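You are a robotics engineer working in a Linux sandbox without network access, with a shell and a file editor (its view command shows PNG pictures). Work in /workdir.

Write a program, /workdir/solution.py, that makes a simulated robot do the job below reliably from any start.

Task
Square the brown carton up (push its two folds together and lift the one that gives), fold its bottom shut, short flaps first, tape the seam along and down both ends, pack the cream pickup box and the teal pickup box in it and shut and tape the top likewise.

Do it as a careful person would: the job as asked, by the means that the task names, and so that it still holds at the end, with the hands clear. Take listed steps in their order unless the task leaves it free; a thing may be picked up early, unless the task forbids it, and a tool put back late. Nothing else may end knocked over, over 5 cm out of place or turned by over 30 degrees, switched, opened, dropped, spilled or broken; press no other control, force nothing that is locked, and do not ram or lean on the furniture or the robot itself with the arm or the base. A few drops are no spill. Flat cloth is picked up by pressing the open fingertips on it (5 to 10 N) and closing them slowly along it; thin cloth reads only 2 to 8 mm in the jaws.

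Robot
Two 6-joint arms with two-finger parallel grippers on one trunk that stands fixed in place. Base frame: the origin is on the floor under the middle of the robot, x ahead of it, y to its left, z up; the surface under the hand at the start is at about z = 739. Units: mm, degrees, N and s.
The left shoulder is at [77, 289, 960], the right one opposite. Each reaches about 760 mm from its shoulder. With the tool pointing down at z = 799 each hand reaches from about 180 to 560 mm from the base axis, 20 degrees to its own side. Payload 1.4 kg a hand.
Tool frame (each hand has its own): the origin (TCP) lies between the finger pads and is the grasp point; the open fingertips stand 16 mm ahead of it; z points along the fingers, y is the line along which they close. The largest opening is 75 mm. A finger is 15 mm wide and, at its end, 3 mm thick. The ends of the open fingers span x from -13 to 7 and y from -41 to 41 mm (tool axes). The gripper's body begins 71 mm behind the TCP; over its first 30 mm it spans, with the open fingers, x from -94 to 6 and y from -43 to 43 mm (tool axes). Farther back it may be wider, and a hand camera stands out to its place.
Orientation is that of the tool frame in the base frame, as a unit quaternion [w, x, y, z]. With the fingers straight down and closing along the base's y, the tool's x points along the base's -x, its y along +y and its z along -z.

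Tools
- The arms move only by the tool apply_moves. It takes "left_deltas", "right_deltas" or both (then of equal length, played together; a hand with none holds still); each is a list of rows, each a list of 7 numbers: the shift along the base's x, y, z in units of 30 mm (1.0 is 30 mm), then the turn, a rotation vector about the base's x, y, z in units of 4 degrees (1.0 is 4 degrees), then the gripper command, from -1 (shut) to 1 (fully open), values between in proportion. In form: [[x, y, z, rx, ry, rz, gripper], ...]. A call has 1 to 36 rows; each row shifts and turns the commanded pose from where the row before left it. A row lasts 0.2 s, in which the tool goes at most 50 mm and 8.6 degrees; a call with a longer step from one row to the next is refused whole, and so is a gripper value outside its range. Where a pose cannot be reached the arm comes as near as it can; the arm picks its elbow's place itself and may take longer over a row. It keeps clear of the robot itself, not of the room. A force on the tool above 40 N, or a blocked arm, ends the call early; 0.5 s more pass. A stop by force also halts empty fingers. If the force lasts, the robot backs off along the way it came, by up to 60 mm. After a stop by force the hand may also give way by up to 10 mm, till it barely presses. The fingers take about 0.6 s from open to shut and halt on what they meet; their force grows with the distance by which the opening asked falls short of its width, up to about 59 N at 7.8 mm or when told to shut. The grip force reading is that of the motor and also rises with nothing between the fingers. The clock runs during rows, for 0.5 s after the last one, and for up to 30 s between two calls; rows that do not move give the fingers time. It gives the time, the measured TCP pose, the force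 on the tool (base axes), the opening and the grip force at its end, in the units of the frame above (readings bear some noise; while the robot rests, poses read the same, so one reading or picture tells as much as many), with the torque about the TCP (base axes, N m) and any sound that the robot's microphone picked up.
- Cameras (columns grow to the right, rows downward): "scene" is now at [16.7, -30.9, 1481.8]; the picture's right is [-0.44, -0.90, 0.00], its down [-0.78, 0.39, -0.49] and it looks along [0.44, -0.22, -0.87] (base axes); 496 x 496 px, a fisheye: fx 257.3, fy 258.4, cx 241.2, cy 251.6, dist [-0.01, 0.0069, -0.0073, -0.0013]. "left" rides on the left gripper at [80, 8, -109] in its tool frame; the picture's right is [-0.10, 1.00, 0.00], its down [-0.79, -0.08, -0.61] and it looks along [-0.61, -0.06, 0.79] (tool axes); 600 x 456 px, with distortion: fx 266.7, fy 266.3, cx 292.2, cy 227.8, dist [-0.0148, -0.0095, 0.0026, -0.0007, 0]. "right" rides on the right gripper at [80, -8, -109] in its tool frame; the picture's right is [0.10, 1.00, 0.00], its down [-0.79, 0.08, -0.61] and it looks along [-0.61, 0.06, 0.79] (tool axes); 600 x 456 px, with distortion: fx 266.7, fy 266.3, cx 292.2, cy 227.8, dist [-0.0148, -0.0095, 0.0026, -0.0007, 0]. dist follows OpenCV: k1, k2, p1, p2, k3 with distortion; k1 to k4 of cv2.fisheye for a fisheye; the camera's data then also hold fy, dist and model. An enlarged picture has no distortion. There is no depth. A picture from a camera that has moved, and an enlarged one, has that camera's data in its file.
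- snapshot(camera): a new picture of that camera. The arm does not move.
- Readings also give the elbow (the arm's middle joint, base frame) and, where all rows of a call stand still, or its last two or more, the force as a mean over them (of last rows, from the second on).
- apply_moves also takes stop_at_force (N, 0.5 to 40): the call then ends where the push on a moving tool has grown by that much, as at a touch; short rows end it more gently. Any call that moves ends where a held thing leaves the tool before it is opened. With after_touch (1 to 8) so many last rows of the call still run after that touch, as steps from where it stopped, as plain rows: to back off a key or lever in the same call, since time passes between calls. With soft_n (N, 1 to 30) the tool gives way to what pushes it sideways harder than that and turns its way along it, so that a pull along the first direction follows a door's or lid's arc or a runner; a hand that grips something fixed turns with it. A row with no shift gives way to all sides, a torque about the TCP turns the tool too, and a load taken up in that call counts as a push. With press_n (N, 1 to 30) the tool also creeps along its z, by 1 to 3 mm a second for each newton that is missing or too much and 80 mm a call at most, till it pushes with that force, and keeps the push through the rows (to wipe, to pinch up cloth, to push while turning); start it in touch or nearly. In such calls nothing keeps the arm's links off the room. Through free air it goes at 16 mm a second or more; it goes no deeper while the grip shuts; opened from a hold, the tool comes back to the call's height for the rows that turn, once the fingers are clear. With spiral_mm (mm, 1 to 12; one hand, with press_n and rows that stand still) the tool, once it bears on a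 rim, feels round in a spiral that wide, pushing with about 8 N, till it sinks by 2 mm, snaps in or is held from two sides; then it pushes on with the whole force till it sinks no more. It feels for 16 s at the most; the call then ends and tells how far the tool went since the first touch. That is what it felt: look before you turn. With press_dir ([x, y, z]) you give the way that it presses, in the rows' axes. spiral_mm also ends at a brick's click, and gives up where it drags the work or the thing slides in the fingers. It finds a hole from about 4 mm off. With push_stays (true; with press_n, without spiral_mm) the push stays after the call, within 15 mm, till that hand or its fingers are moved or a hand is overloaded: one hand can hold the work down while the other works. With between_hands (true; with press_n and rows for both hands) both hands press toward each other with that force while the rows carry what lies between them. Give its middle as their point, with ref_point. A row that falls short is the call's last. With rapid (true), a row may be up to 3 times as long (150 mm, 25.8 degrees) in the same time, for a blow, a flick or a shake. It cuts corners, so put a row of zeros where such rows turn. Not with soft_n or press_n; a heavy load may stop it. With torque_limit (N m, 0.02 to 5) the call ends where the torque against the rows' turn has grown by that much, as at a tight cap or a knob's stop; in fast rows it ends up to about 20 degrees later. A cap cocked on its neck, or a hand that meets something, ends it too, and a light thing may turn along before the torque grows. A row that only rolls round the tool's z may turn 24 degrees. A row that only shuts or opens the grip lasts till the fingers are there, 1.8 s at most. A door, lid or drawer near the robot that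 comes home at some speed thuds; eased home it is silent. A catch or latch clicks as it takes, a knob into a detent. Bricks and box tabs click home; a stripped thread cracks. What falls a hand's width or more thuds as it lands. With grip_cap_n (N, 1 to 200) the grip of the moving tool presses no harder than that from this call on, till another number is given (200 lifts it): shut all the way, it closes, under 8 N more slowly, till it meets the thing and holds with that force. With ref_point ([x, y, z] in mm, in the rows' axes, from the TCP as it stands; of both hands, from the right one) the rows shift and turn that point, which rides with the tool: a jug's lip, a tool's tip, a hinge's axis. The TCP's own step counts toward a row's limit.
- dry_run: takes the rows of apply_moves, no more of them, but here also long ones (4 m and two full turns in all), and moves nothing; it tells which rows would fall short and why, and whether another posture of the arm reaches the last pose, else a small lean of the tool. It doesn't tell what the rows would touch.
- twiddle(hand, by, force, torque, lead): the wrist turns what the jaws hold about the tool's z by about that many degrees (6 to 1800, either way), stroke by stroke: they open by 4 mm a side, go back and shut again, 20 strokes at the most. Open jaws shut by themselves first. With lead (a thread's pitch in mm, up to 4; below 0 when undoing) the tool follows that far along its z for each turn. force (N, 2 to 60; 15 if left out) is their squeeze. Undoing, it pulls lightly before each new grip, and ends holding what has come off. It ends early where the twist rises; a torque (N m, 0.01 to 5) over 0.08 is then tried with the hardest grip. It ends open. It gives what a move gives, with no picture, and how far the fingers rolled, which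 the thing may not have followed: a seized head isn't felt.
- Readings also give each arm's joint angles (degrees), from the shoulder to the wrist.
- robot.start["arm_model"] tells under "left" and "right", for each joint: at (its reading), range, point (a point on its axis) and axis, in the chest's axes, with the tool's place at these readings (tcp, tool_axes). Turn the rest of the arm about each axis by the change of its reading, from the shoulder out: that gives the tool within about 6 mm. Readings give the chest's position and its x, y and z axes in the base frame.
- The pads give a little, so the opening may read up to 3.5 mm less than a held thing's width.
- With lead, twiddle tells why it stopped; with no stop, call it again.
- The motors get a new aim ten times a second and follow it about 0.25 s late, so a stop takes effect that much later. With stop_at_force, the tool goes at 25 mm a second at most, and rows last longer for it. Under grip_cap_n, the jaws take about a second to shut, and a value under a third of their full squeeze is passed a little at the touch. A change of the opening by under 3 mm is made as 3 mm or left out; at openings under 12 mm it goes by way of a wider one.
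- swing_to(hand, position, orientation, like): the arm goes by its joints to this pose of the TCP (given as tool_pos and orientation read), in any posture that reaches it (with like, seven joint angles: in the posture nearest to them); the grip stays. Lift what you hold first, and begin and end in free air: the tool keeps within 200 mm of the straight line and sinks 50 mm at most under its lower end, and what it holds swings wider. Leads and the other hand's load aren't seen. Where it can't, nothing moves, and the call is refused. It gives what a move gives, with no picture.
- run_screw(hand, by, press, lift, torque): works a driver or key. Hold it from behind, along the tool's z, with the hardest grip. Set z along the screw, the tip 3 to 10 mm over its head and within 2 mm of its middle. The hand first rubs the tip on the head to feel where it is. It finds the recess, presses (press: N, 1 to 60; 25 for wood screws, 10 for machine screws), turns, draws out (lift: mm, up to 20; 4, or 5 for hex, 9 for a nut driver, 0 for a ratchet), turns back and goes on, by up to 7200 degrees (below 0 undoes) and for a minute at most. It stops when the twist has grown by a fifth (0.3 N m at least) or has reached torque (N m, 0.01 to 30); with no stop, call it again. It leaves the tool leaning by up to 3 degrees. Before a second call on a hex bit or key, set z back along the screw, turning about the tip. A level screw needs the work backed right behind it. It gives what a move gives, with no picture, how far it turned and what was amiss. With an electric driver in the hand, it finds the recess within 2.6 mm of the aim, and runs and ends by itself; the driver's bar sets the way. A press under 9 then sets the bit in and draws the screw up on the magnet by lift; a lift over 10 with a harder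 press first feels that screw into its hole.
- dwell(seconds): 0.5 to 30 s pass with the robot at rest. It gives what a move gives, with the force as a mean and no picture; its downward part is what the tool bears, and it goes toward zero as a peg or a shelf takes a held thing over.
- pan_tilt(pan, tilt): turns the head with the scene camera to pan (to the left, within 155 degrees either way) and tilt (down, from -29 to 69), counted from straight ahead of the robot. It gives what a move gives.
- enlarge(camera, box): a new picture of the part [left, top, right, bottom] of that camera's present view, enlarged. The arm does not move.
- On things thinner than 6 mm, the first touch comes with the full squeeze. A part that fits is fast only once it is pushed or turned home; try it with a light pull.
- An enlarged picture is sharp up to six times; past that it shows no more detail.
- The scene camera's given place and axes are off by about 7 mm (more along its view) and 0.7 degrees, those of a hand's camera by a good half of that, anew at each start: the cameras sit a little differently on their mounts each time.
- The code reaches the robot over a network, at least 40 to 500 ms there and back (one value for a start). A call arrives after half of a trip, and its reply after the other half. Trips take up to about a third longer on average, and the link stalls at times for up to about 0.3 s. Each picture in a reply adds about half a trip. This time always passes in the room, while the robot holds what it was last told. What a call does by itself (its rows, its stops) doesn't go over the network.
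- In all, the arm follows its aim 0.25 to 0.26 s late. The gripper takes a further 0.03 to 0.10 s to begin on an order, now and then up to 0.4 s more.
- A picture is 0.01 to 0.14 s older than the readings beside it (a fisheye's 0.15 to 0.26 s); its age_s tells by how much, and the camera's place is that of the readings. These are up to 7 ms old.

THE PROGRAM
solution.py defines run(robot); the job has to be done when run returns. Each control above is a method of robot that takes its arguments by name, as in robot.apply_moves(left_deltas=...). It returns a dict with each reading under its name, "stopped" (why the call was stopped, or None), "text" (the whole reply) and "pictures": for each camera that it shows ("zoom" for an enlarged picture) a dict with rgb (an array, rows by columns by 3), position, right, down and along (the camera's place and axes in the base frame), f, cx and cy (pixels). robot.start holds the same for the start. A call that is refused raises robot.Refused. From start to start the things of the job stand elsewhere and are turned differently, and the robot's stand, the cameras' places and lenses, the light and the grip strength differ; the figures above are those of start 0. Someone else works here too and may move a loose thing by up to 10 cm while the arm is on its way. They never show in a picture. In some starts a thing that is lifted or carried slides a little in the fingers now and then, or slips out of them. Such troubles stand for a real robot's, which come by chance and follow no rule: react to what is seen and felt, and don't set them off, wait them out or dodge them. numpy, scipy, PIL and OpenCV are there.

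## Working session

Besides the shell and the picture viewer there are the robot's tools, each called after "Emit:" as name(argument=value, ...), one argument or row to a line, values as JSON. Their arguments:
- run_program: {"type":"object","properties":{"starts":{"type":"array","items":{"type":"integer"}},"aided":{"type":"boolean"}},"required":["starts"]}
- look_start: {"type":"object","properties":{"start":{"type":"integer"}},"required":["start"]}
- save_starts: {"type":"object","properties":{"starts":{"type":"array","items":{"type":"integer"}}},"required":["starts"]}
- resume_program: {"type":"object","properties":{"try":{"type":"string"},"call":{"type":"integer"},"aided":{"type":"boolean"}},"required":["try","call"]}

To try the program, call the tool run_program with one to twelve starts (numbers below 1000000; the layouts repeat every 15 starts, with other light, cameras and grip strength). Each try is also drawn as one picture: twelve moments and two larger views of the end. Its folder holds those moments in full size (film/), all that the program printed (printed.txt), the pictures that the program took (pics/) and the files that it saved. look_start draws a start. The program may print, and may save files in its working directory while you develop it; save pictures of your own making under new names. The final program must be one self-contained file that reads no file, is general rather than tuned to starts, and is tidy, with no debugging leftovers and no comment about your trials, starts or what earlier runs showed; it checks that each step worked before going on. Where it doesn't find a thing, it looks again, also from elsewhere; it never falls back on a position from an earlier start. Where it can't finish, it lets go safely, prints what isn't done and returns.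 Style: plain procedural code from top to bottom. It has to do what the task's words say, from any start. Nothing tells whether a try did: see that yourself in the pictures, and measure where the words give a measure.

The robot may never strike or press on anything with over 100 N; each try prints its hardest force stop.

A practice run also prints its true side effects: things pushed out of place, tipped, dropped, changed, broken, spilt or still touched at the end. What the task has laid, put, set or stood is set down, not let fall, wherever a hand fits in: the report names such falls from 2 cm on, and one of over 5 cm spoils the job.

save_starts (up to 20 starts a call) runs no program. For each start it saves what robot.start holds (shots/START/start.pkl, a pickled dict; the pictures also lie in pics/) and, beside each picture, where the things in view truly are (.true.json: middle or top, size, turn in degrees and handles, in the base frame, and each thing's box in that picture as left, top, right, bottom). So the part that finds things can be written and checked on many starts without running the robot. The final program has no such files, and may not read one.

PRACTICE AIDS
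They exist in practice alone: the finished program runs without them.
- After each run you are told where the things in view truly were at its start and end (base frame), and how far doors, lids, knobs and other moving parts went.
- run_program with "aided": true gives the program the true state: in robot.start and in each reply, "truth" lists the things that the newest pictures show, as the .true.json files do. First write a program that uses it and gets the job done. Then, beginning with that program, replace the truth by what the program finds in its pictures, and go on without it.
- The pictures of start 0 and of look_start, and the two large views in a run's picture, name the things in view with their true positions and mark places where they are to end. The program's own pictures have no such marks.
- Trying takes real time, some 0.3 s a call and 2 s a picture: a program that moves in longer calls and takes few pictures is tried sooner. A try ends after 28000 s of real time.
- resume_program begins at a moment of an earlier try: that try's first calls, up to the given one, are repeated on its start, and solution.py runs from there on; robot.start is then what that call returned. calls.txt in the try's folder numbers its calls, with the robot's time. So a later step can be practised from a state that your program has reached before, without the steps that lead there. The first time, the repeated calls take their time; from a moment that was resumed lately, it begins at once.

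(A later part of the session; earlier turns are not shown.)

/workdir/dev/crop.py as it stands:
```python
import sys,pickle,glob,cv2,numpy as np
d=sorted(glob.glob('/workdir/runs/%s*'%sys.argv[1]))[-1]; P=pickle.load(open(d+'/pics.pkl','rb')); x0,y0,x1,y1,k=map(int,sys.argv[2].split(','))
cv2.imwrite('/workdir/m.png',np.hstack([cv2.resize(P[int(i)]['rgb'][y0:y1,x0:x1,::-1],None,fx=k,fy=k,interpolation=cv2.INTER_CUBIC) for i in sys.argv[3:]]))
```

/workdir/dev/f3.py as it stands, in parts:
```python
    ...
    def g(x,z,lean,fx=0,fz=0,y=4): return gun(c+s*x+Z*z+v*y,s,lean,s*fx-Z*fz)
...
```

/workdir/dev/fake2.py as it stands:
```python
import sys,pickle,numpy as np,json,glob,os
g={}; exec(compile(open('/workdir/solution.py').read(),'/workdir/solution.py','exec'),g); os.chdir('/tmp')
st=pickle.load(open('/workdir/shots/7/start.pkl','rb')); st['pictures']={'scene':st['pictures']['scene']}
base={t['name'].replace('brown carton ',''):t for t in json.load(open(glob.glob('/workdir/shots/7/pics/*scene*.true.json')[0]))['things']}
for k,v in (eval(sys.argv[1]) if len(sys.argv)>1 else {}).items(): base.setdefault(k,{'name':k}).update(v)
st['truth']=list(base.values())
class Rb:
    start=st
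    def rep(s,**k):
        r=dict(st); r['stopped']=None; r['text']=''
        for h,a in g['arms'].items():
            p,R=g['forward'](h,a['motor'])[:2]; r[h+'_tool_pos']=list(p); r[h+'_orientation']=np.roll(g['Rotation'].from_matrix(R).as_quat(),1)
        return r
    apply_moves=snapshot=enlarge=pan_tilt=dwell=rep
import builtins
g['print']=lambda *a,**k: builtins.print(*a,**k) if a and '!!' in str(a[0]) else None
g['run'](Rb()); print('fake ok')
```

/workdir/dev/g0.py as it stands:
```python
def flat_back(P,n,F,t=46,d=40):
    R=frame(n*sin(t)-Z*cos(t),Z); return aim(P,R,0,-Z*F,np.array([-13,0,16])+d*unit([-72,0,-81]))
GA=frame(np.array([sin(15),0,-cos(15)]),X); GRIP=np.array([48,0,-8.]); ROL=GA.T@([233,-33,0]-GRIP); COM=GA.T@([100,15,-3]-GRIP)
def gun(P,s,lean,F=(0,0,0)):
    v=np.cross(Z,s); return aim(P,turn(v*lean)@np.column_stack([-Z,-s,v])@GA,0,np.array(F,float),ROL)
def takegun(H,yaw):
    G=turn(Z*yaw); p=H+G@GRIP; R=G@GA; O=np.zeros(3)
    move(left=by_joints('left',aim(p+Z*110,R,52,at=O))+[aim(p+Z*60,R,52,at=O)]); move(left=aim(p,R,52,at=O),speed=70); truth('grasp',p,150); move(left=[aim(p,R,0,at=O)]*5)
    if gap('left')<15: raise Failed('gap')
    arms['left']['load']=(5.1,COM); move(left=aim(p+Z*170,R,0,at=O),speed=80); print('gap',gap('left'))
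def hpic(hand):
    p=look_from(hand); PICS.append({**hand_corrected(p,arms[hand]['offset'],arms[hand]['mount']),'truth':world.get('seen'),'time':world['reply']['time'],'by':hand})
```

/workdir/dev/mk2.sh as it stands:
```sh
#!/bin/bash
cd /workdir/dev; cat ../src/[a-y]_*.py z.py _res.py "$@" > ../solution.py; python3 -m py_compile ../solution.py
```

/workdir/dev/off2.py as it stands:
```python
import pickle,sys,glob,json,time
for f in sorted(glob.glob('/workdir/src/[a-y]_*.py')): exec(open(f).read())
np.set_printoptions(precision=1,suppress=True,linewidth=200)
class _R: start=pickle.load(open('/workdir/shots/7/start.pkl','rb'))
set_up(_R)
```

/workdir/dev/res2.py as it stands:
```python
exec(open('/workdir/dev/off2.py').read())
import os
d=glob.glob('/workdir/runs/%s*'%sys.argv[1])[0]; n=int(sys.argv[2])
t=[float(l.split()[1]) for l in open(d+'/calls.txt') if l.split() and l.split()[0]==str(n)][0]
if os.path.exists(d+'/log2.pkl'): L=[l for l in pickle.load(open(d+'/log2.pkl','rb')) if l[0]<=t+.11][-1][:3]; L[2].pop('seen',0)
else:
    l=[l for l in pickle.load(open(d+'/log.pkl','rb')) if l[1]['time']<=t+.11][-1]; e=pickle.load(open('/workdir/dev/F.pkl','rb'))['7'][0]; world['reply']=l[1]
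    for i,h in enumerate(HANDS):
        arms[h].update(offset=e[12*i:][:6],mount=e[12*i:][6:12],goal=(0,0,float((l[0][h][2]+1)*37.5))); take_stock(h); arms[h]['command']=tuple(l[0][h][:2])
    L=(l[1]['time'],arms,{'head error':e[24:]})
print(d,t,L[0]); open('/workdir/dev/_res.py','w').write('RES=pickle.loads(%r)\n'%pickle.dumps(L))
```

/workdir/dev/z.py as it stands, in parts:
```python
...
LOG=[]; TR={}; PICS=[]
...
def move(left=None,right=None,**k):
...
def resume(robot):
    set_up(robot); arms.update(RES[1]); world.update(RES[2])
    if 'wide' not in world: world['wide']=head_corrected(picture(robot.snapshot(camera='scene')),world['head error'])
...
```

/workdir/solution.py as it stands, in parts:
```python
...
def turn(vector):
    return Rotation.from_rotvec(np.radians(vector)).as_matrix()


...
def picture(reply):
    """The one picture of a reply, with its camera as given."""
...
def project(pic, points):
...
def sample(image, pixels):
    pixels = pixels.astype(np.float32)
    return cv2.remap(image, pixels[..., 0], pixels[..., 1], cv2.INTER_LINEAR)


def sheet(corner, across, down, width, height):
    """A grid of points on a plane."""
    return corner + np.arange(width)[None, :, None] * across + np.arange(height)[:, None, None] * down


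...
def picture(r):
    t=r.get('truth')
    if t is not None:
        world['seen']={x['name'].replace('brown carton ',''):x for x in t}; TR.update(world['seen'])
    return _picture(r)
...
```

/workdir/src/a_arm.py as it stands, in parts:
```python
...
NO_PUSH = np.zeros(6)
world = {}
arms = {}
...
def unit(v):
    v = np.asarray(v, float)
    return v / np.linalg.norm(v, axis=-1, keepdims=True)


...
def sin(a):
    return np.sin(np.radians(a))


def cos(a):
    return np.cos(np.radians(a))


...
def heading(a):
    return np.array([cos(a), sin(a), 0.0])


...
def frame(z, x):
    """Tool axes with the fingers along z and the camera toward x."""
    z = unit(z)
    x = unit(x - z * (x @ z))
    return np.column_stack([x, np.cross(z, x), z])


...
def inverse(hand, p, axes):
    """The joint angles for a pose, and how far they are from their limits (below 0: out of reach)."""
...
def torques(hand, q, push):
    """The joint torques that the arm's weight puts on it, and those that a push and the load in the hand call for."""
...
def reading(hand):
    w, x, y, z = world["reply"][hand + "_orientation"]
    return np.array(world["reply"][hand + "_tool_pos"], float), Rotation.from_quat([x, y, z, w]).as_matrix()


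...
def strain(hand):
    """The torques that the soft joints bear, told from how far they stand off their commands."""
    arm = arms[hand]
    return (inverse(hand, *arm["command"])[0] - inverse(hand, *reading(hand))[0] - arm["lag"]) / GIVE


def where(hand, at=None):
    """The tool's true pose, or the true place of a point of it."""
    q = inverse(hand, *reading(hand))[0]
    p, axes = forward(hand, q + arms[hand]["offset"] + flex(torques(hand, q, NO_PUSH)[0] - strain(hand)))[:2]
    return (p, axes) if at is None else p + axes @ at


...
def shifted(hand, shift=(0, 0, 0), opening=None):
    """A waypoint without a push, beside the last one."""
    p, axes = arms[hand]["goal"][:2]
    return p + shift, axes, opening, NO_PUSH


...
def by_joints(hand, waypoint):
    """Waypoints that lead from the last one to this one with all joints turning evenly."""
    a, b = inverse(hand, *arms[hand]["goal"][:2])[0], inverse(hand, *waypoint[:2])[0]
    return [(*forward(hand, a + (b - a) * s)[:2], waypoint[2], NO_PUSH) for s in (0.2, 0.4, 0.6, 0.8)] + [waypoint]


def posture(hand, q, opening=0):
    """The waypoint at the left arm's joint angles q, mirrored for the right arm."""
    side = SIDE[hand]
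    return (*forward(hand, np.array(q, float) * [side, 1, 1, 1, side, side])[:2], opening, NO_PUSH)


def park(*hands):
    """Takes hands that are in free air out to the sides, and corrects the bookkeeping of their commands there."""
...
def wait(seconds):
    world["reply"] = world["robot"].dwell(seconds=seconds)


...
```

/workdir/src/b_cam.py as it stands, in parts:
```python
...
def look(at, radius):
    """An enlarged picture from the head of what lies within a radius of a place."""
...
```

View /workdir/m.png

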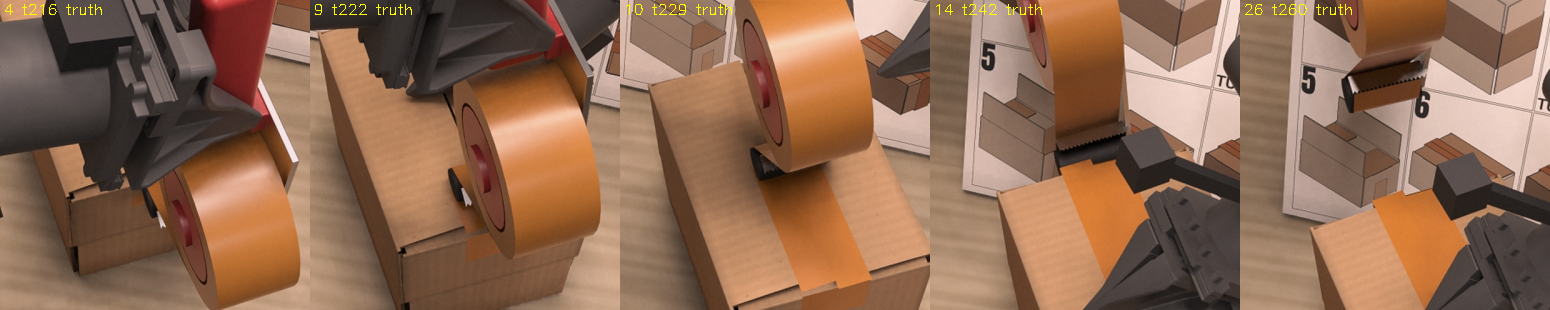

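```bash
cd /workdir/dev && head -12 ../runs/047_start7/printed.txt | cut -c1-70; cat > /tmp/a.py <<'E'
exec(open('/workdir/dev/off2.py').read())
P=pickle.load(open('/workdir/runs/047_start7/pics.pkl','rb'))
st,D=pickle.load(open('/workdir/runs/036_start13/cal.pkl','rb'))
p=picture(D[1]); G=turn(Z*-18); H=np.array([313,416,735.])
a=sample(p['rgb'],project(p,sheet(H+G@[20,130,0],G@X*.5,-G@Y*.5,520,496)))
st=pickle.load(open('/workdir/shots/2/start.pkl','rb')); p=picture({'pictures':{'l':st['pictures']['left']}}); G=turn(Z*9); H=np.array([359,493,745.])
b=sample(p['rgb'],project(p,sheet(H+G@[20,130,0],G@X*.5,-G@Y*.5,520,496)))
cv2.imwrite('/workdir/m.png',np.hstack([a,b,P[16]['rgb']])[:,:,::-1])
E
python3 /tmp/a.py; grep -l "gun" ../runs/00[2-6]*/solution.py; ls ../runs/00[2-5]*/pics | head -60 | tr '\n' ' '
```

```text
0 [-120.   -6.  -39.] [ 7.  1. -3.]  T (-116, -52, 0, 6) bbf=85 fbf=86
  !! heard: rip
1 [-120.   -3.  -39.] [5. 4. 1.]  T (-116, -45, 0, 6) bbf=85 fbf=86 lb
2 [-120.   -3.  -35.] [ 4. -0. -2.]  T (-116, -45, 0, 2.5) bbf=85 fbf=
3 [-119.   -2.  -26.] [2. 2. 0.]  T (-116, -30, 0, 2.5) bbf=85 fbf=86 
4 [-119.   -1.  -10.] [ 2.  2. -0.]  T (-116, -15, 0, 2.5) bbf=85 fbf=
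5 [-115.   -3.    6.] [ 2. -0. -2.]  T (-116, -5, 0, 1.5) bbf=85 fbf=8
6 [-100.   -2.   24.] [ 0. -0. -1.]  T (-100, 16, 0, 0) bbf=85 fbf=86 
7 [-84.   1.  16.] [-1.  1.  0.]  T (-85, 16, 0) bbf=85 fbf=86 lbf=93 
  !! heard: rip
8 [-89.   1.  16.] [  1.  -1. -10.]  T (-85, 13, 0, 0, 9) bbf=87 fbf=8
  !! heard: rip
../runs/002_start2/pics: 000_left.json 000_left.png 000_right.json 000_right.png 000_scene.json 000_scene.png 001_zoom.json 001_zoom.png 002_zoom.json 002_zoom.png 003_zoom.json 003_zoom.png 004_zoom.json 004_zoom.png 005_zoom.json 005_zoom.png 006_zoom.json 006_zoom.png 007_zoom.json 007_zoom.png  ../runs/003_start2/pics: 000_left.json 000_left.png 000_right.json 000_right.png 000_scene.json 000_scene.png 007_left.json 007_left.png 009_left.json 009_left.png 011_left.json 011_left.png 013_left.json 013_left.png 016_left.json 016_left.png 018_left.json 018_left.png 022_left.json 022_left.png  ../runs/004_start13/pics: 000_left.json 000_left.png 000_right.json 000_right.png 000_scene.json 000_scene.png 006_left.json 006_left.png 007_zoom.json 007_zoom.png 012_left.json 012_left.png 013_zoom.json 013_zoom.png 018_left.json 
```

View /workdir/m.png

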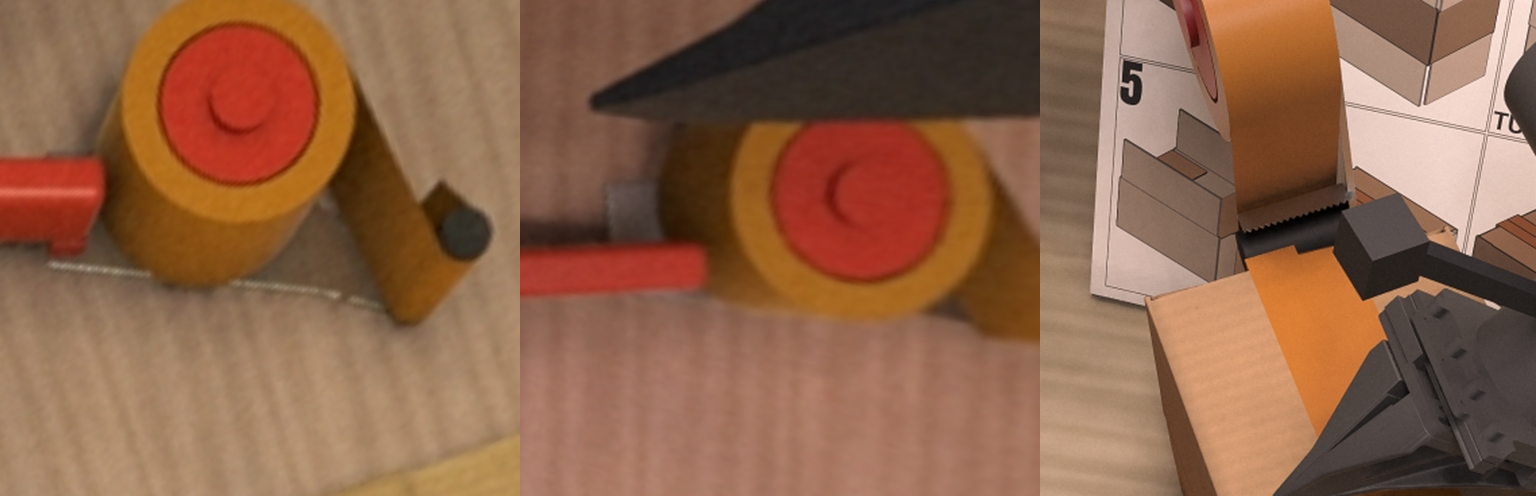

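```bash
cd /workdir/dev && cat > gt.py <<'E'
exec(open('/workdir/dev/off2.py').read())
d=sorted(glob.glob('/workdir/runs/%s*'%sys.argv[1]))[-1]; P=pickle.load(open(d+'/pics.pkl','rb'))
for i in map(int,sys.argv[2:]):
    T=P[i]['truth']; g=T['red tape gun']; C=T['brown carton']; s=heading(C['yaw']+180); v=np.cross(Z,s); c=np.array(C['centre'])-v*71.7+Z*49+s*1.6
    R=P[i]['hands']['left'][1]@frame(np.array([sin(15),0,-cos(15)]),X).T; H=np.array(g['handles'][0]); a=R@[93.2,17.4,0]; b=g['centre']-H
    R=turn(np.degrees(np.cross(unit(a),unit(b))))@R; B=np.array([s,v,Z])
    print(i,'roller',B@(H+R@[233,-33,0]-c),'blade',B@(H+R@[222,-7.5,0]-c),'axis',B@R[:,2]*57)
E
python3 gt.py 047 1 4 9 10 11 13 14 15 16 17 20 22 23 24; python3 crop.py 047 130,140,380,330,3 14 23
```

```text
1 roller [-118.9  -10.6  -35.5] blade [-144.7  -10.1  -25.3] axis [-0.2 56.9 -3.3]
4 roller [-119.    -6.7   -6.9] blade [-144.7   -6.4    3.5] axis [-0.6 56.9 -3. ]
9 roller [-70.4  -2.7  16.3] blade [-95.   -2.4  29.1] axis [-0.1 57.  -1.5]
10 roller [-5.6 -0.4 15.7] blade [-26.3  -0.2  34.3] axis [-0.1 57.  -0.7]
11 roller [86.4  1.1 14.9] blade [75.2  1.3 40.3] axis [-0.2 57.  -0.5]
13 roller [106.2   1.2  18.3] blade [97.4  1.1 44.6] axis [-0.2 57.   0.2]
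14 roller [112.5  -2.1  -6.4] blade [103.8  -1.6  20. ] axis [-0.1 57.  -1. ]
15 roller [112.7  -1.9  -5.5] blade [103.6  -1.1  20.8] axis [ 0.1 57.  -1.8]
16 roller [113.7  -3.   -5.7] blade [104.7  -1.9  20.6] axis [-0.6 56.9 -2.7]
17 roller [113.9  -3.4  -5.9] blade [105.2  -2.   20.4] axis [-0.9 56.9 -3.3]
20 roller [112.4  -4.6  -6.1] blade [103.5  -3.3  20.2] axis [ 4.6 56.8 -1.1]
22 roller [111.2  -6.6  -7.1] blade [103.3  -5.4  19.5] axis [ 3.2 56.9 -1.6]
23 roller [112.   -4.7  -2.9] blade [98.2 -2.1 21.1] axis [ 5.3 56.7 -3. ]
24 roller [138.9  -9.3 -60.6] blade [119.1  -7.6 -41.3] axis [ 4.4 56.8 -0.2]
```

View /workdir/m.png

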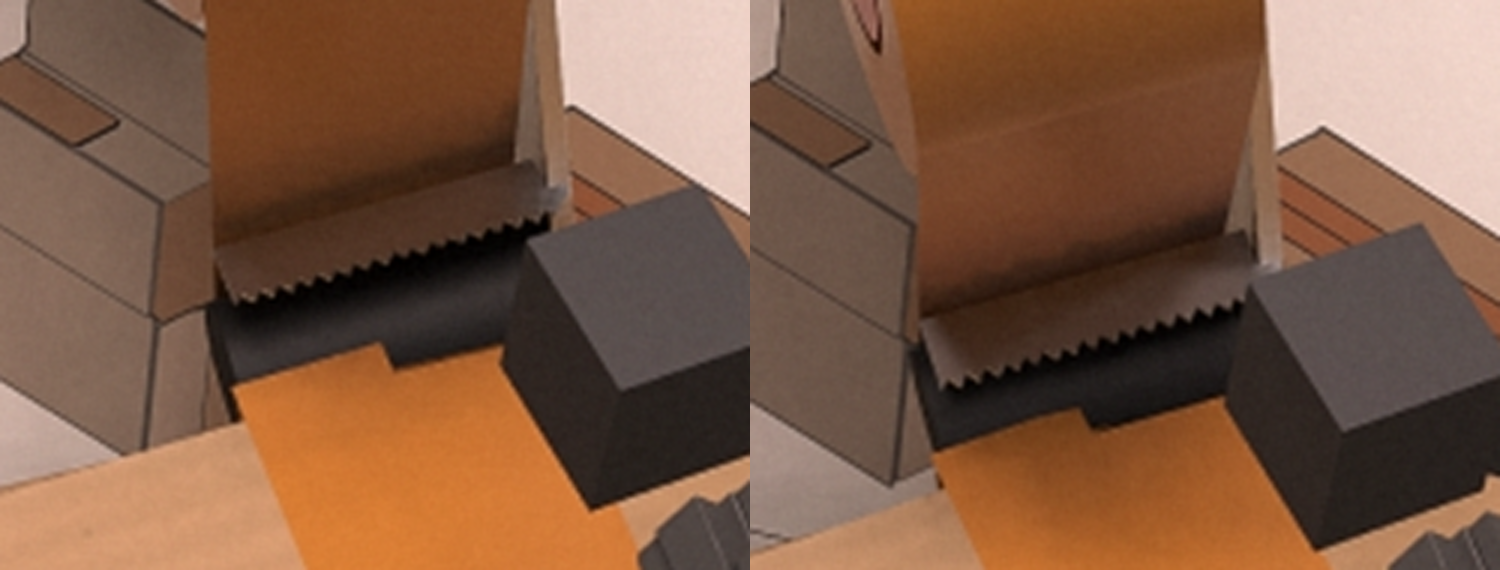

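```bash
cd /workdir/dev && cat > /tmp/a.py <<'E'
exec(open('/workdir/dev/off2.py').read()); exec(open('g0.py').read())
P=pickle.load(open('/workdir/runs/047_start7/pics.pkl','rb')); s=heading(25); B=np.array([s,np.cross(Z,s),Z])
for i in (1,4,7,9,10,11,12,13,14,15,16,17,20,23,24,25,26):
    g=P[i]['truth']['red tape gun']; p,R,gp=P[i]['hands']['left']
    print(i,B@(g['handles'][0]-(p+R@GA.T@-GRIP)),B@(g['centre']-(p+R@GA.T@([93.2,17.4,0]-GRIP))),gp)
E
python3 /tmp/a.py
```

```text
1 [ -0.2 -11.8   6.9] [  2.4 -15.2   6.1] 21.8
4 [ -0.3 -11.    6.5] [  2.1 -14.2   5.6] 21.8
7 [ -2.7 -12.3   6.6] [ -0.8 -14.4   6.7] 21.8
9 [  0.5 -12.4   6.3] [  3.8 -14.3   5.1] 21.8
10 [  1.  -16.3   9.4] [  3.5 -17.    7.5] 21.8
11 [  2.5 -20.6  13.7] [  3.5 -20.5  10.6] 21.8
12 [ -0.4 -23.6  13.7] [  0.4 -23.3  11.1] 21.8
13 [-17.  -29.4   8.6] [-16.2 -26.8   7.7] 21.8
14 [ -7.3 -24.9   9.7] [ -6.9 -23.6   8.6] 21.8
15 [ -3.7 -22.6  10.9] [ -3.  -21.6   9.7] 21.8
16 [ -0.7 -20.8  11.9] [ -0.3 -20.6   9.9] 21.8
17 [ -0.1 -20.6  12.9] [  0.6 -20.7  10.5] 21.8
20 [ -1.7 -22.6  11.7] [ -0.9 -20.4   9.6] 21.8
23 [  2.5 -20.7  13.8] [  4.3 -18.7  11. ] 21.8
24 [  4.7 -20.7  13.6] [  7.1 -17.2  12.1] 21.8
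25 [  2.8 -24.   14.3] [  4.7 -20.3  12.7] 21.8
26 [ -2.1 -22.8  13.9] [ -0.6 -19.3  12.2] 21.8
```

```bash
cd /workdir/dev && cat > /tmp/a.py <<'E'
exec(open('/workdir/dev/off2.py').read()); exec(open('g0.py').read())
for t,a,w,r in pickle.load(open('/workdir/runs/047_start7/log2.pkl','rb'))[12:20]:
    arms.update(a); world['reply']=r; h='left'
    print(t,r['left_joint angles'],inverse(h,*reading(h))[0],inverse(h,*a[h]['command'])[0],r['left_force'],reading(h)[0],where(h)[0])
E
python3 /tmp/a.py
```

```text
233.6 [4.9, 39.4, 0.0, 62.0, 15.2, 21.5, 15.8] [ -4.9  39.5  61.9  15.3 -68.6 -15.6] [ -4.3  41.   61.6  13.9 -66.1 -12.4] [-3.6, -0.3, 2.1] [ 576.1   96.4 1080.5] [ 572.7  114.2 1063.3]
237.2 [4.9, 39.4, 0.0, 62.1, 15.2, 21.6, 15.8] [ -4.8  39.5  61.8  15.5 -68.5 -15.7] [ -4.3  41.   61.6  13.9 -66.1 -12.4] [-1.6, 0.3, 1.6] [ 576.3   96.7 1080.7] [ 572.9  114.5 1063.5]
238.4 [3.4, 44.5, 0.0, 55.5, 17.5, 19.0, 20.6] [ -3.4  44.4  55.6  17.4 -71.  -20.7] [ -3.3  43.9  54.3  16.1 -73.9 -23.8] [-2.7, 0.1, -4.4] [ 587.7  106.3 1076.4] [ 587.6  128.5 1056.6]
240.2 [1.8, 59.5, 0.0, 26.1, 33.6, 17.9, 17.7] [ -1.8  59.4  26.3  33.5 -72.1 -17.7] [ -1.7  58.8  25.9  32.6 -75.5 -20. ] [-5.7, -0.9, -4.9] [ 619.2  119.6 1080.8] [ 619.9  142.7 1060.9]
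241.9 [2.1, 55.2, 0.0, 41.6, 20.6, 17.2, 19.4] [ -2.1  55.2  41.6  20.5 -72.8 -19.4] [ -2.1  53.1  44.2  18.7 -75.1 -20.8] [7.0, -0.5, 0.7] [ 618.7  116.1 1054.5] [ 617.8  137.5 1035.1]
243.0 [2.6, 52.7, 0.0, 46.7, 16.5, 16.8, 20.5] [ -2.6  52.6  46.8  16.3 -73.2 -20.5] [ -3.6  50.3  50.2  18.6 -77.  -24.3] [7.0, 2.5, 0.8] [ 612.   111.1 1055.7] [ 612.9  134.8 1036.6]
244.2 [2.5, 51.1, 0.0, 51.4, 10.8, 16.5, 23.3] [ -2.5  51.1  51.3  11.  -73.4 -23.3] [ -3.6  51.1  53.2  15.4 -77.  -24.3] [9.3, 0.7, 3.6] [ 610.2  111.6 1053.4] [ 610.9  135.3 1035. ]
245.3 [2.2, 50.9, 0.0, 53.5, 6.8, 16.1, 25.9] [ -2.2  50.9  53.5   6.9 -73.9 -25.9] [ -3.6  52.5  55.7  12.4 -77.  -24.3] [9.8, 3.1, 7.3] [ 610.6  113.5 1050.1] [ 611.2  137.4 1032.8]
```

```bash
cd /workdir/dev && cat > /tmp/a.py <<'E'
exec(open('/workdir/dev/off2.py').read()); exec(open('g0.py').read())
P=pickle.load(open('/workdir/runs/047_start7/pics.pkl','rb')); o=[]
for i in (12,13,14,16):
    p,R,gp=P[i]['hands']['left']; im=P[i]['rgb'][:,:,::-1].copy()
    for w in (-25,25):
        C=p+(np.array([(233+12*cos(a),-33+12*sin(a),w) for a in range(0,360,20)])-GRIP)@GA@R.T
        cv2.polylines(im,[project(P[i],C).round().astype(np.int32)],True,(0,255,0),1)
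    o.append(im[50:400,80:430])
cv2.imwrite('/workdir/m.png',np.hstack(o))
E
python3 /tmp/a.py
```

```text
(no output)
```

View /workdir/m.png

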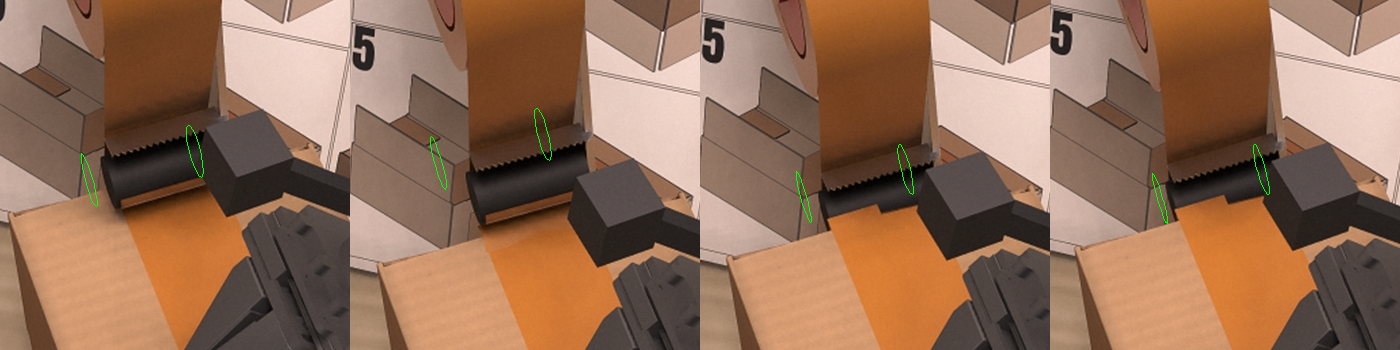

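```bash
cd /workdir/dev && cat > f3.py <<'E'
def main(robot):
    resume(robot); c=np.array([398,38,898.]); s=heading(25.5); v=heading(115.5); n=heading(115); B=np.array([s,v,Z])
    def g(x,z,lean,fx=0,fz=0,y=4): return gun(c+s*x+Z*z+v*y,s,lean,s*fx-Z*fz)
    def d():
        look(c+s*100+Z*100,200); return B@(TR['red tape gun']['handles'][0]-where('left',GA.T@-GRIP))
    for w in ((90,25,50),(105,25,50),(122,25,50),(90,25,50),(122,25,50),(170,25,35),(150,25,35)):
        move(left=g(*w),speed=40); a=d(); wait(1.5); print(w,a,d(),world['reply']['left_joint angles'][3],world['reply']['chest position'],world['reply']['chest axes'][0])
E
tail -1 ../runs/047_start7/calls.txt; python3 res2.py 047 204 && ./mk2.sh g0.py f3.py && python3 fake2.py
```

```text
204 260.4 s enlarge
/workdir/runs/047_start7 260.4 260.4
!!! reach (0, 'left', 0, array([  0.,  63.,  21.,  41., -73., -17.])) [('run', 493), ('main', 514)]
!!! reach (0, 'left', 0, array([  0.,  63.,  21.,  41., -73., -17.])) [('run', 493), ('main', 514)]
!!! reach (-12, 'left', 0, array([ -0.,  58.,  21.,  47., -69.,  -1.])) [('run', 493), ('main', 514)]
!!! reach (-3, 'left', 0, array([ -1.,  58.,  21.,  47., -69.,  -2.])) [('run', 493), ('main', 514)]
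fake ok
```

Emit:
resume_program(
  try="047_start7",
  call=204,
  aided=true,
)

```text
start 7: the program ran to its end; ended at 286 s after 28 calls; force stops 0; side effects: tape gun is still touched; carton back bottom is still touched; picture: runs/048_start7/film.png
truly, at the start (base frame, mm): cream pickup box middle [253.0, -195.0, 755.0], turned -36.0 degrees; brown carton inside top [299.0, 141.0, 811.0], turned -77.0 degrees; teal pickup box middle [374.0, -220.0, 755.0], turned -57.0 degrees; brown carton left wall middle [331.0, 179.0, 746.0], turned to 2.0 degrees (shut 90.0, open 0.0); brown carton left bottom flap middle [255.0, 162.0, 746.0], turned to 0.0 degrees (shut 90.0, open 0.0); brown carton front bottom flap middle [258.0, 132.0, 740.0], turned to 0.0 degrees (shut 90.0, open 0.0); brown carton left top flap middle [406.0, 197.0, 746.0], turned to 0.0 degrees (shut 90.0, open 0.0); brown carton front top flap middle [417.0, 168.0, 740.0], turned to 0.0 degrees (shut 90.0, open 0.0); brown carton back wall middle [369.0, 14.0, 748.0], turned to 178.0 degrees (shut 90.0, open 0.0); brown carton back bottom flap middle [290.0, -5.0, 748.0], turned to 0.0 degrees (shut 90.0, open 0.0); brown carton back top flap middle [449.0, 32.0, 748.0], turned to 0.0 degrees (shut 90.0, open 0.0); carton leaflet middle [648.0, -24.0, 871.0], turned -101.0 degrees; red tape gun middle [413.0, 458.0, 767.0], turned -29.0 degrees; green jack plug middle [481.0, -459.0, 780.0], turned -93.0 degrees
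truly, at the end (base frame, mm): brown carton middle [370.0, 89.0, 854.0], turned -152.0 degrees; cream pickup box middle [253.0, -195.0, 755.0], turned -36.0 degrees; teal pickup box middle [336.0, -289.0, 755.0], turned -56.0 degrees; brown carton front bottom flap middle [387.0, 57.0, 901.0], turned to 87.6 degrees (shut 90.0, open 0.0); brown carton right bottom flap middle [343.0, -8.0, 895.0], turned to 92.0 degrees (shut 90.0, open 0.0); red tape gun middle [567.0, 100.0, 1075.0], turned -159.0 degrees; brown carton back bottom flap middle [415.0, -9.0, 901.0], turned to 87.6 degrees (shut 90.0, open 0.0); brown carton left bottom flap middle [459.0, 56.0, 894.0], turned to 92.8 degrees (shut 90.0, open 0.0); brown carton right wall middle [311.0, -23.0, 854.0], turned to 87.3 degrees (shut 90.0, open 0.0); brown carton back wall middle [431.0, -41.0, 854.0], turned to 92.7 degrees (shut 90.0, open 0.0); brown carton left wall middle [491.0, 71.0, 854.0], turned to 87.3 degrees (shut 90.0, open 0.0); brown carton front top flap middle [370.0, 89.0, 773.0], turned to -0.1 degrees (shut 90.0, open 0.0); brown carton right top flap middle [311.0, -23.0, 777.0], turned to -0.0 degrees (shut 90.0, open 0.0); carton leaflet middle [648.0, -24.0, 871.0], turned -101.0 degrees
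truly, parts that move: brown carton left wall turns from 90 (shut) to 0 (open) degrees: 2 at the start, 2 to 87.3 on the way, 87.3 at the end; brown carton left bottom flap turns from 90 (shut) to 0 (open) degrees: 0 at the start, 0 to 92.9 on the way, 92.8 at the end; brown carton front bottom flap turns from 90 (shut) to 0 (open) degrees: 0 at the start, 0 to 87.7 on the way, 87.6 at the end; brown carton left top flap turns from 90 (shut) to 0 (open) degrees: 0 at the start, 0 to 0 on the way, 0 at the end; brown carton front top flap turns from 90 (shut) to 0 (open) degrees: 0 at the start, -0.2 to 0 on the way, -0.1 at the end; brown carton back wall turns from 90 (shut) to 0 (open) degrees: 178 at the start, 92.7 to 178 on the way, 92.7 at the end; brown carton back bottom flap turns from 90 (shut) to 0 (open) degrees: 0 at the start, 0 to 87.6 on the way, 87.6 at the end; brown carton back top flap turns from 90 (shut) to 0 (open) degrees: 0 at the start, 0 to 0 on the way, 0 at the end
(90, 25, 50) [ -0.8 -23.3  13.6] [ -0.8 -23.1  13.7] 51.1 [-0.2, 0.0, 960.0] [1.0, 0.0, 0.0002]
(105, 25, 50) [ -6.4 -26.2  11.8] [ -6.4 -26.2  11.6] 42.6 [-0.2, 0.0, 960.0] [1.0, 0.0, 0.0002]
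!!! reach (0, 'left', 0, array([  0.,  63.,  21.,  41., -73., -17.])) [('run', 493), ('main', 514)]
(122, 25, 50) [-16.7 -29.4   8.3] [-16.5 -29.6   8.2] 25.1 [-0.2, 0.0, 960.0] [1.0, 0.0, 0.0002]
(90, 25, 50) [ -0.8 -23.   12.2] [ -0.8 -22.8  12.5] 50.3 [-0.2, 0.0, 960.0] [1.0, 0.0, 0.0002]
!!! reach (0, 'left', 0, array([  0.,  63.,  21.,  41., -73., -17.])) [('run', 493), ('main', 514)]
(122, 25, 50) [-17.1 -29.    8.8] [-17.1 -29.    8.7] 23.8 [-0.2, 0.0, 960.0] [1.0, 0.0, 0.0002]
!!! reach (-12, 'left', 0, array([ -0.,  58.,  21.,  47., -69.,  -1.])) [('run', 493), ('main', 514)]
(170, 25, 35) [-15.5 -24.8   7.4] [-15.3 -24.9   7.1] 18.2 [-0.2, 0.0, 960.0] [1.0, 0.0, 0.0002]
!!! reach (-3, 'left', 0, array([ -1.,  58.,  21.,  47., -69.,  -2.])) [('run', 493), ('main', 514)]
(150, 25, 35) [-12.8 -26.6   9.9] [-11.8 -25.7   9.5] 30.8 [-0.2, 0.0, 960.0] [1.0, 0.0, 0.0002]
```

```bash
cd /workdir/dev && cat > /tmp/a.py <<'E'
exec(open('/workdir/dev/off2.py').read()); exec(open('g0.py').read())
P=pickle.load(open('/workdir/runs/048_start7/pics.pkl','rb')); o=[]
for i in (1,3,5,11):
    p,R,gp=P[i]['hands']['left']; im=P[i]['rgb'][:,:,::-1].copy(); g=P[i]['truth']['red tape gun']; print(g, p+R@GA.T@-GRIP, inverse('left',p,R)[0])
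    for (u,w,r) in ((233,-33,12),(127,27,53)):
        C=p+(np.array([(u+r*cos(a),w+r*sin(a),25) for a in range(0,360,20)])-GRIP)@GA@R.T
        cv2.polylines(im,[project(P[i],C).round().astype(np.int32)],True,(0,255,0),1)
    o.append(im)
cv2.imwrite('/workdir/m.png',np.hstack(o[:3]))
E
python3 /tmp/a.py; python3 -c "
import pickle
s=pickle.load(open('/workdir/shots/7/start.pkl','rb')); print(s['arm_model']['left'])"
```

```text
{'name': 'red tape gun', 'centre': [550.0, 93.0, 1071.0], 'size': [307.0, 125.0, 58.0], 'yaw': -158.0, 'tilt': 89, 'foot_top_z': [921.0, 1221.0], 'handles': [[625.0, 123.0, 1122.0]]} [ 615.8  144.2 1108.3] [ -1.7  45.6  52.   24.6 -72.1 -18.7]
{'name': 'red tape gun', 'centre': [560.0, 97.0, 1070.0], 'size': [307.0, 125.0, 58.0], 'yaw': -158.0, 'tilt': 89, 'foot_top_z': [920.0, 1219.0], 'handles': [[635.0, 127.0, 1119.0]]} [ 629.5  153.4 1107.4] [ -0.7  50.5  43.6  28.5 -72.8 -18.6]
{'name': 'red tape gun', 'centre': [566.0, 98.0, 1067.0], 'size': [307.0, 125.0, 58.0], 'yaw': -159.0, 'tilt': 89, 'foot_top_z': [919.0, 1216.0], 'handles': [[642.0, 128.0, 1116.0]]} [ 644.2  161.8 1107.8] [  0.2  59.1  27.3  37.2 -73.4 -17.6]
{'name': 'red tape gun', 'centre': [569.0, 105.0, 1072.0], 'size': [307.0, 125.0, 58.0], 'yaw': -159.0, 'tilt': 89, 'foot_top_z': [909.0, 1235.0], 'handles': [[631.0, 129.0, 1140.0]]} [ 634.1  158.1 1132.9] [ -0.5  57.6  21.8  45.9 -69.4  -1.4]
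{'at': [30.29, 14.59, 0.0, 86.32, 78.52, 89.53, 30.25], 'range': [[-148.0, 173.0], [-88.0, 118.0], [0.0, 0.0], [2.0, 175.0], [-88.0, 88.0], [2.0, 178.0], [-118.0, 118.0]], 'point': [[60.0, 300.0, -40.9], [77.3, 289.9, 0.0], [77.3, 289.9, 0.0], [134.7, 256.4, 255.5], [352.2, 129.3, 268.0], [387.0, 109.0, 194.4], [353.0, 128.5, 158.7]], 'axis': [[0.0, 0.0, -1.0], [0.5043, 0.8635, 0.0], [0.0, 0.0, 0.0], [0.5043, 0.8635, 0.0], [0.5043, 0.8635, 0.0], [0.8635, -0.5043, 0.01], [-0.0045, 0.0121, 0.9999]], 'slides': [False, False, False, False, False, False, False], 'tcp': [309.6, 127.0, 27.6], 'tool_axes': [[-1.0, 0.0007, -0.0045], [0.0007, 0.9999, -0.0121], [0.0045, -0.0121, -0.9999]]}
```

View /workdir/m.png

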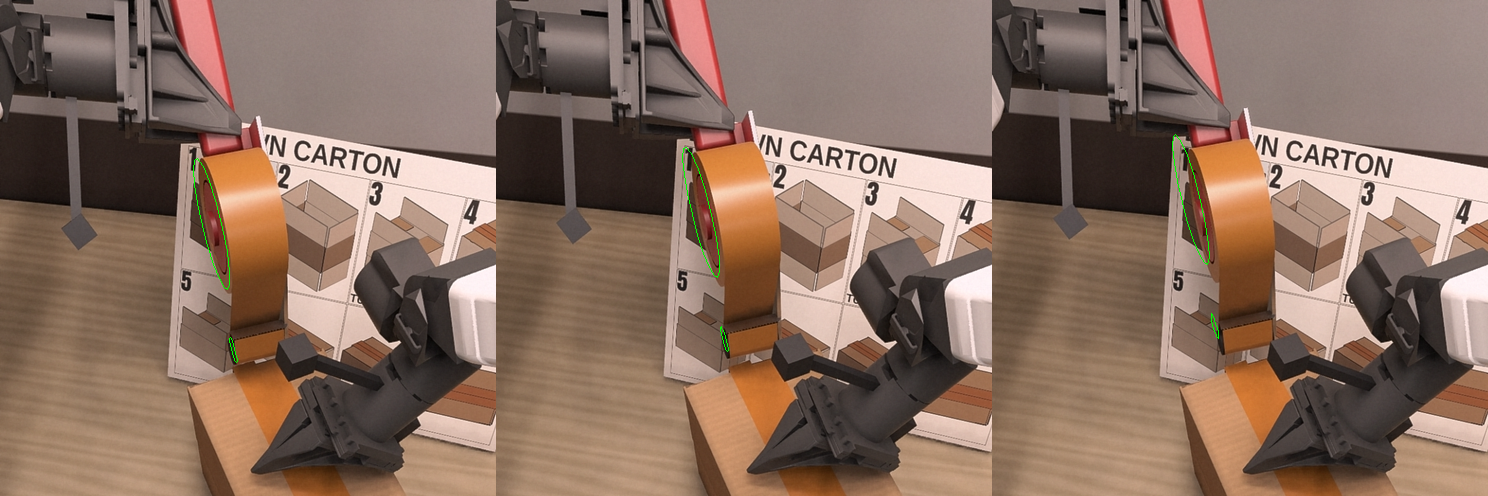

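```bash
cd /workdir/dev && cat > f3.py <<'E'
def main(robot):
    resume(robot); move(right=shifted('right',Z*80)); park('right'); D=[]
    move(left=shifted('left',[-60,20,120]))
    q0=np.array([10,15,65,25,-35,0.]); Q=[]
    for j,vals in ((0,(-30,-20,-10,0,10,20,30,10)),(1,(-15,0,15,30,40,15)),(2,(20,25,30,35,42,50,65,80,95,65)),(3,(-60,-30,0,25,50,75,25)),(4,(-80,-70,-55,-35,0,35,70,-35)),(5,(-100,-60,-30,0,30,60,100,0))):
        for x in vals: q=q0.copy(); q[j]=x; Q.append(q)
    Q+=[(5,q2,q3,105-q2-q3,q5,-18) for q5 in(-72,-40) for q2,q3 in ((10,90),(25,65),(33,50),(38,42),(46,25))]
    for q in Q:
        w=posture('left',q); low=(w[0]+w[1]@ROL)
        if low[2]<900: print('!! low',q,low)
        move(left=by_joints('left',w),speed=200,rate=42); r=robot.snapshot(camera='scene'); D.append((LOG[-1],[t for t in r['truth'] if 'gun' in t['name']]))
    pickle.dump(D,open('sweep.pkl','wb'))
E
python3 res2.py 047 204 && ./mk2.sh g0.py f3.py && python3 fake2.py
```

```text
/workdir/runs/047_start7 260.4 260.4
!!! reach (-13, 'left', 0, array([ -1.,  37.,  21.,  66., -66.,   7.])) [('run', 493), ('main', 510)]
!!! reach (-4, 'left', 0, array([ -4.,  37.,  21.,  64., -63.,   6.])) [('run', 493), ('main', 518)]
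!! low [ 10.  40.  65.  25. -35.   0.] [566.4 296.5 816.2]
!!! reach (0, 'left', 4, array([ 10.,  15.,  21.,  25., -35.,  -0.])) [('run', 493), ('main', 518)]
!! low [ 10.  15.  95.  25. -35.   0.] [435.8 273.5 843.4]
fake ok
```

```bash
cd /workdir/dev && sed -i 's/\[-60,20,120\]/[-110,20,100]/; s/(20,25,30,35/(22,26,30,35/' f3.py && ./mk2.sh g0.py f3.py && python3 fake2.py
```

```text
!! low [ 10.  40.  65.  25. -35.   0.] [566.4 296.5 816.2]
!! low [ 10.  15.  95.  25. -35.   0.] [435.8 273.5 843.4]
fake ok
```

Emit:
resume_program(
  try="047_start7",
  call=204,
  aided=true,
)

```text
start 7: the program ran to its end; ended at 379 s after 117 calls; force stops 0; side effects: tape gun is still touched; picture: runs/049_start7/film.png
truly, at the start (base frame, mm): cream pickup box middle [253.0, -195.0, 755.0], turned -36.0 degrees; brown carton inside top [299.0, 141.0, 811.0], turned -77.0 degrees; teal pickup box middle [374.0, -220.0, 755.0], turned -57.0 degrees; brown carton left wall middle [331.0, 179.0, 746.0], turned to 2.0 degrees (shut 90.0, open 0.0); brown carton left bottom flap middle [255.0, 162.0, 746.0], turned to 0.0 degrees (shut 90.0, open 0.0); brown carton front bottom flap middle [258.0, 132.0, 740.0], turned to 0.0 degrees (shut 90.0, open 0.0); brown carton left top flap middle [406.0, 197.0, 746.0], turned to 0.0 degrees (shut 90.0, open 0.0); brown carton front top flap middle [417.0, 168.0, 740.0], turned to 0.0 degrees (shut 90.0, open 0.0); brown carton back wall middle [369.0, 14.0, 748.0], turned to 178.0 degrees (shut 90.0, open 0.0); brown carton back bottom flap middle [290.0, -5.0, 748.0], turned to 0.0 degrees (shut 90.0, open 0.0); brown carton back top flap middle [449.0, 32.0, 748.0], turned to 0.0 degrees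 (shut 90.0, open 0.0); carton leaflet middle [648.0, -24.0, 871.0], turned -101.0 degrees; red tape gun middle [413.0, 458.0, 767.0], turned -29.0 degrees; green jack plug middle [481.0, -459.0, 780.0], turned -93.0 degrees
truly, at the end (base frame, mm): brown carton middle [369.0, 87.0, 854.0], turned -153.0 degrees; cream pickup box middle [253.0, -195.0, 755.0], turned -36.0 degrees; brown carton inside top [401.0, 23.0, 894.0], turned -153.0 degrees; teal pickup box middle [336.0, -289.0, 755.0], turned -56.0 degrees; red tape gun middle [642.0, 182.0, 1176.0], turned -117.0 degrees; green jack plug middle [481.0, -459.0, 780.0], turned -93.0 degrees; yellow jack plug middle [478.0, -519.0, 780.0], turned -93.0 degrees; red jack plug middle [475.0, -579.0, 780.0], turned -93.0 degrees; brown carton left bottom flap middle [457.0, 53.0, 894.0], turned to 92.8 degrees (shut 90.0, open 0.0); brown carton left wall middle [489.0, 68.0, 854.0], turned to 87.3 degrees (shut 90.0, open 0.0); brown carton front bottom flap middle [385.0, 55.0, 901.0], turned to 87.7 degrees (shut 90.0, open 0.0)
truly, parts that move: brown carton left wall turns from 90 (shut) to 0 (open) degrees: 2 at the start, 2 to 87.3 on the way, 87.3 at the end; brown carton left bottom flap turns from 90 (shut) to 0 (open) degrees: 0 at the start, 0 to 92.8 on the way, 92.8 at the end; brown carton front bottom flap turns from 90 (shut) to 0 (open) degrees: 0 at the start, 0 to 87.7 on the way, 87.7 at the end; brown carton left top flap turns from 90 (shut) to 0 (open) degrees: 0 at the start, 0 to 0 on the way, 0 at the end; brown carton front top flap turns from 90 (shut) to 0 (open) degrees: 0 at the start, -0.2 to 0 on the way, -0.2 at the end; brown carton back wall turns from 90 (shut)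 to 0 (open) degrees: 178 at the start, 92.7 to 178 on the way, 92.7 at the end; brown carton back bottom flap turns from 90 (shut) to 0 (open) degrees: 0 at the start, 0 to 87.6 on the way, 87.6 at the end; brown carton back top flap turns from 90 (shut) to 0 (open) degrees: 0 at the start, 0 to 0 on the way, 0 at the end
!! low [ 10.  40.  65.  25. -35.   0.] [566.4 296.5 816.2]
!! low [ 10.  15.  95.  25. -35.   0.] [435.8 273.5 843.4]
```

```bash
cd /workdir/dev && cat > sw.py <<'E'
exec(open('/workdir/dev/off2.py').read()); exec(open('g0.py').read())
from scipy.optimize import least_squares
S=[]
for (t,a,w,r),g in pickle.load(open('/workdir/runs/049_start7/sweep.pkl','rb')):
    if not g: continue
    arms.update(a); world['reply']=r; q=inverse('left',*reading('left'))[0]
    S.append(dict(q=q,own=torques('left',q,NO_PUSH)[0],st=strain('left'),H=np.array(g[0]['handles'][0]),C=np.array(g[0]['centre']),g=g[0],est=where('left',GA.T@-GRIP),raw=reading('left')[0]+reading('left')[1]@GA.T@-GRIP))
if __name__=='__main__':
  for s in S: print(s['q'].round().astype(int),(s['H']-s['est']).round().astype(int),(s['H']-s['raw']).round().astype(int))
E
python3 sw.py | paste - -
```

```text
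[-32  15  61  22 -33  -1] [  2 -16  11] [ 15  -6 -18]	[-23  14  63  21 -33  -1] [  4 -18  12] [ 14  -7 -17]
[-12  14  63  21 -33  -1] [  6 -20  14] [ 15  -5 -16]	[ -2  14  63  21 -33  -1] [  9 -20  15] [ 15  -3 -14]
[  7  14  63  21 -33  -1] [ 13 -18  14] [ 16  -2 -15]	[ 17  14  64  21 -33  -1] [ 15 -17  14] [ 16  -1 -15]
[ 28  14  64  21 -33  -1] [ 19 -18  14] [ 16   0 -15]	[  8  13  64  20 -34  -2] [ 12 -17  14] [ 15   1 -15]
[  7 -17  63  20 -32  -1] [  4 -13   9] [ 19  -6 -13]	[  7  -1  64  20 -33  -1] [  7 -15  14] [ 17  -3 -13]
[  7  13  64  20 -34  -1] [ 12 -15  15] [ 15   0 -14]	[  7  28  64  21 -34  -1] [ 17 -18  16] [ 13  -1 -13]
[  7  38  64  21 -34  -2] [ 20 -17  14] [ 11   0 -14]	[  8  14  62  21 -34  -1] [ 12 -17  14] [ 15  -2 -14]
[  8  14  21  20 -32  -1] [ -1 -14  11] [ 20  -3 -12]	[  7  16  21  22 -32   0] [  2 -13  10] [ 20  -2 -12]
[  8  16  27  22 -32   0] [  2 -16  14] [ 20  -3 -12]	[  8  15  33  21 -32  -1] [  2 -17  14] [ 19  -4 -12]
[  7  15  41  21 -33  -1] [  5 -15  15] [ 19  -1 -14]	[  7  15  48  21 -33  -1] [  8 -15  15] [ 18  -1 -14]
[  7  15  63  22 -34  -1] [ 12 -15  15] [ 15   0 -15]	[  7  15  78  22 -34  -1] [ 16 -17  14] [ 13  -3 -14]
[  7  15  93  22 -34  -1] [ 20 -14  10] [ 10  -2 -13]	[  7  14  62  21 -33  -1] [ 12 -15  15] [ 16   0 -14]
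[  8  14  64 -64 -31   0] [ -2 -16  12] [24 -4 -5]	[  7  14  63 -34 -32   0] [  1 -17  16] [ 23  -2 -10]
[  7  14  62  -5 -33  -1] [  8 -16  17] [ 20  -1 -13]	[  7  14  62  21 -34  -1] [ 12 -17  15] [ 15  -2 -13]
[  7  14  63  46 -34  -2] [ 16 -13  10] [ 12   0 -13]	[  7  15  63  72 -34  -2] [ 16 -12   6] [ 9 -2 -9]
[  8  15  63  21 -34  -2] [ 13 -18  15] [ 16  -3 -14]	[  7  15  62  24 -78   0] [  7 -17  12] [12 -2 -5]
[  7  15  63  22 -68  -1] [  8 -16  13] [13 -1 -8]	[  7  15  63  21 -53  -1] [ 10 -17  14] [ 15  -1 -11]
[  7  15  63  21 -33  -1] [ 12 -15  14] [ 16   0 -15]	[ 7 15 63 20  3 -1] [ 14 -12  16] [ 17   3 -17]
[ 7 15 62 21 38 -1] [15 -9 15] [ 18   6 -15]	[ 7 15 63 21 73  0] [13 -5 13] [18 10 -9]
[  8  14  63  21 -34  -1] [ 12 -18  15] [ 16  -1 -13]	[   8   15   63   20  -34 -101] [ 14 -12   8] [ 17   4 -20]
[  8  14  63  21 -34 -62] [ 14 -12  11] [ 17   4 -17]	[  8  15  63  21 -34 -31] [ 13 -13  15] [ 17   3 -14]
[  8  15  63  20 -34  -1] [ 13 -20  15] [ 16  -1 -14]	[  8  15  63  20 -33  29] [ 11 -19  14] [ 14  -2 -15]
[  8  15  63  20 -33  60] [  9 -19  13] [ 13  -4 -16]	[  8  15  63  20 -33 100] [ 10 -20  10] [ 13  -4 -20]
[  8  15  63  21 -34  -1] [ 12 -19  15] [ 15  -2 -14]	[  3   9  88   1 -71 -19] [ 11 -18  11] [15  0 -9]
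[  3  23  65  11 -71 -19] [  9 -18  14] [14  1 -8]	[  3  31  49  18 -71 -19] [  9 -18  14] [14  1 -8]
[  3  37  40  22 -71 -19] [  6 -21  13] [12 -1 -9]	[  3  44  24  30 -71 -19] [ -1 -28   9] [  6  -8 -13]
[  2   9  88   1 -39 -19] [ 14 -17  13] [ 16  -2 -15]	[  2  23  64  10 -38 -19] [ 13 -18  16] [ 16  -1 -14]
[  2  32  48  18 -38 -19] [ 12 -17  16] [ 17   0 -14]	[  3  37  39  22 -38 -19] [ 10 -22  15] [ 14  -4 -16]
[  3  46  21  31 -38 -19] [  3 -30  10] [  8  -8 -21]	
```

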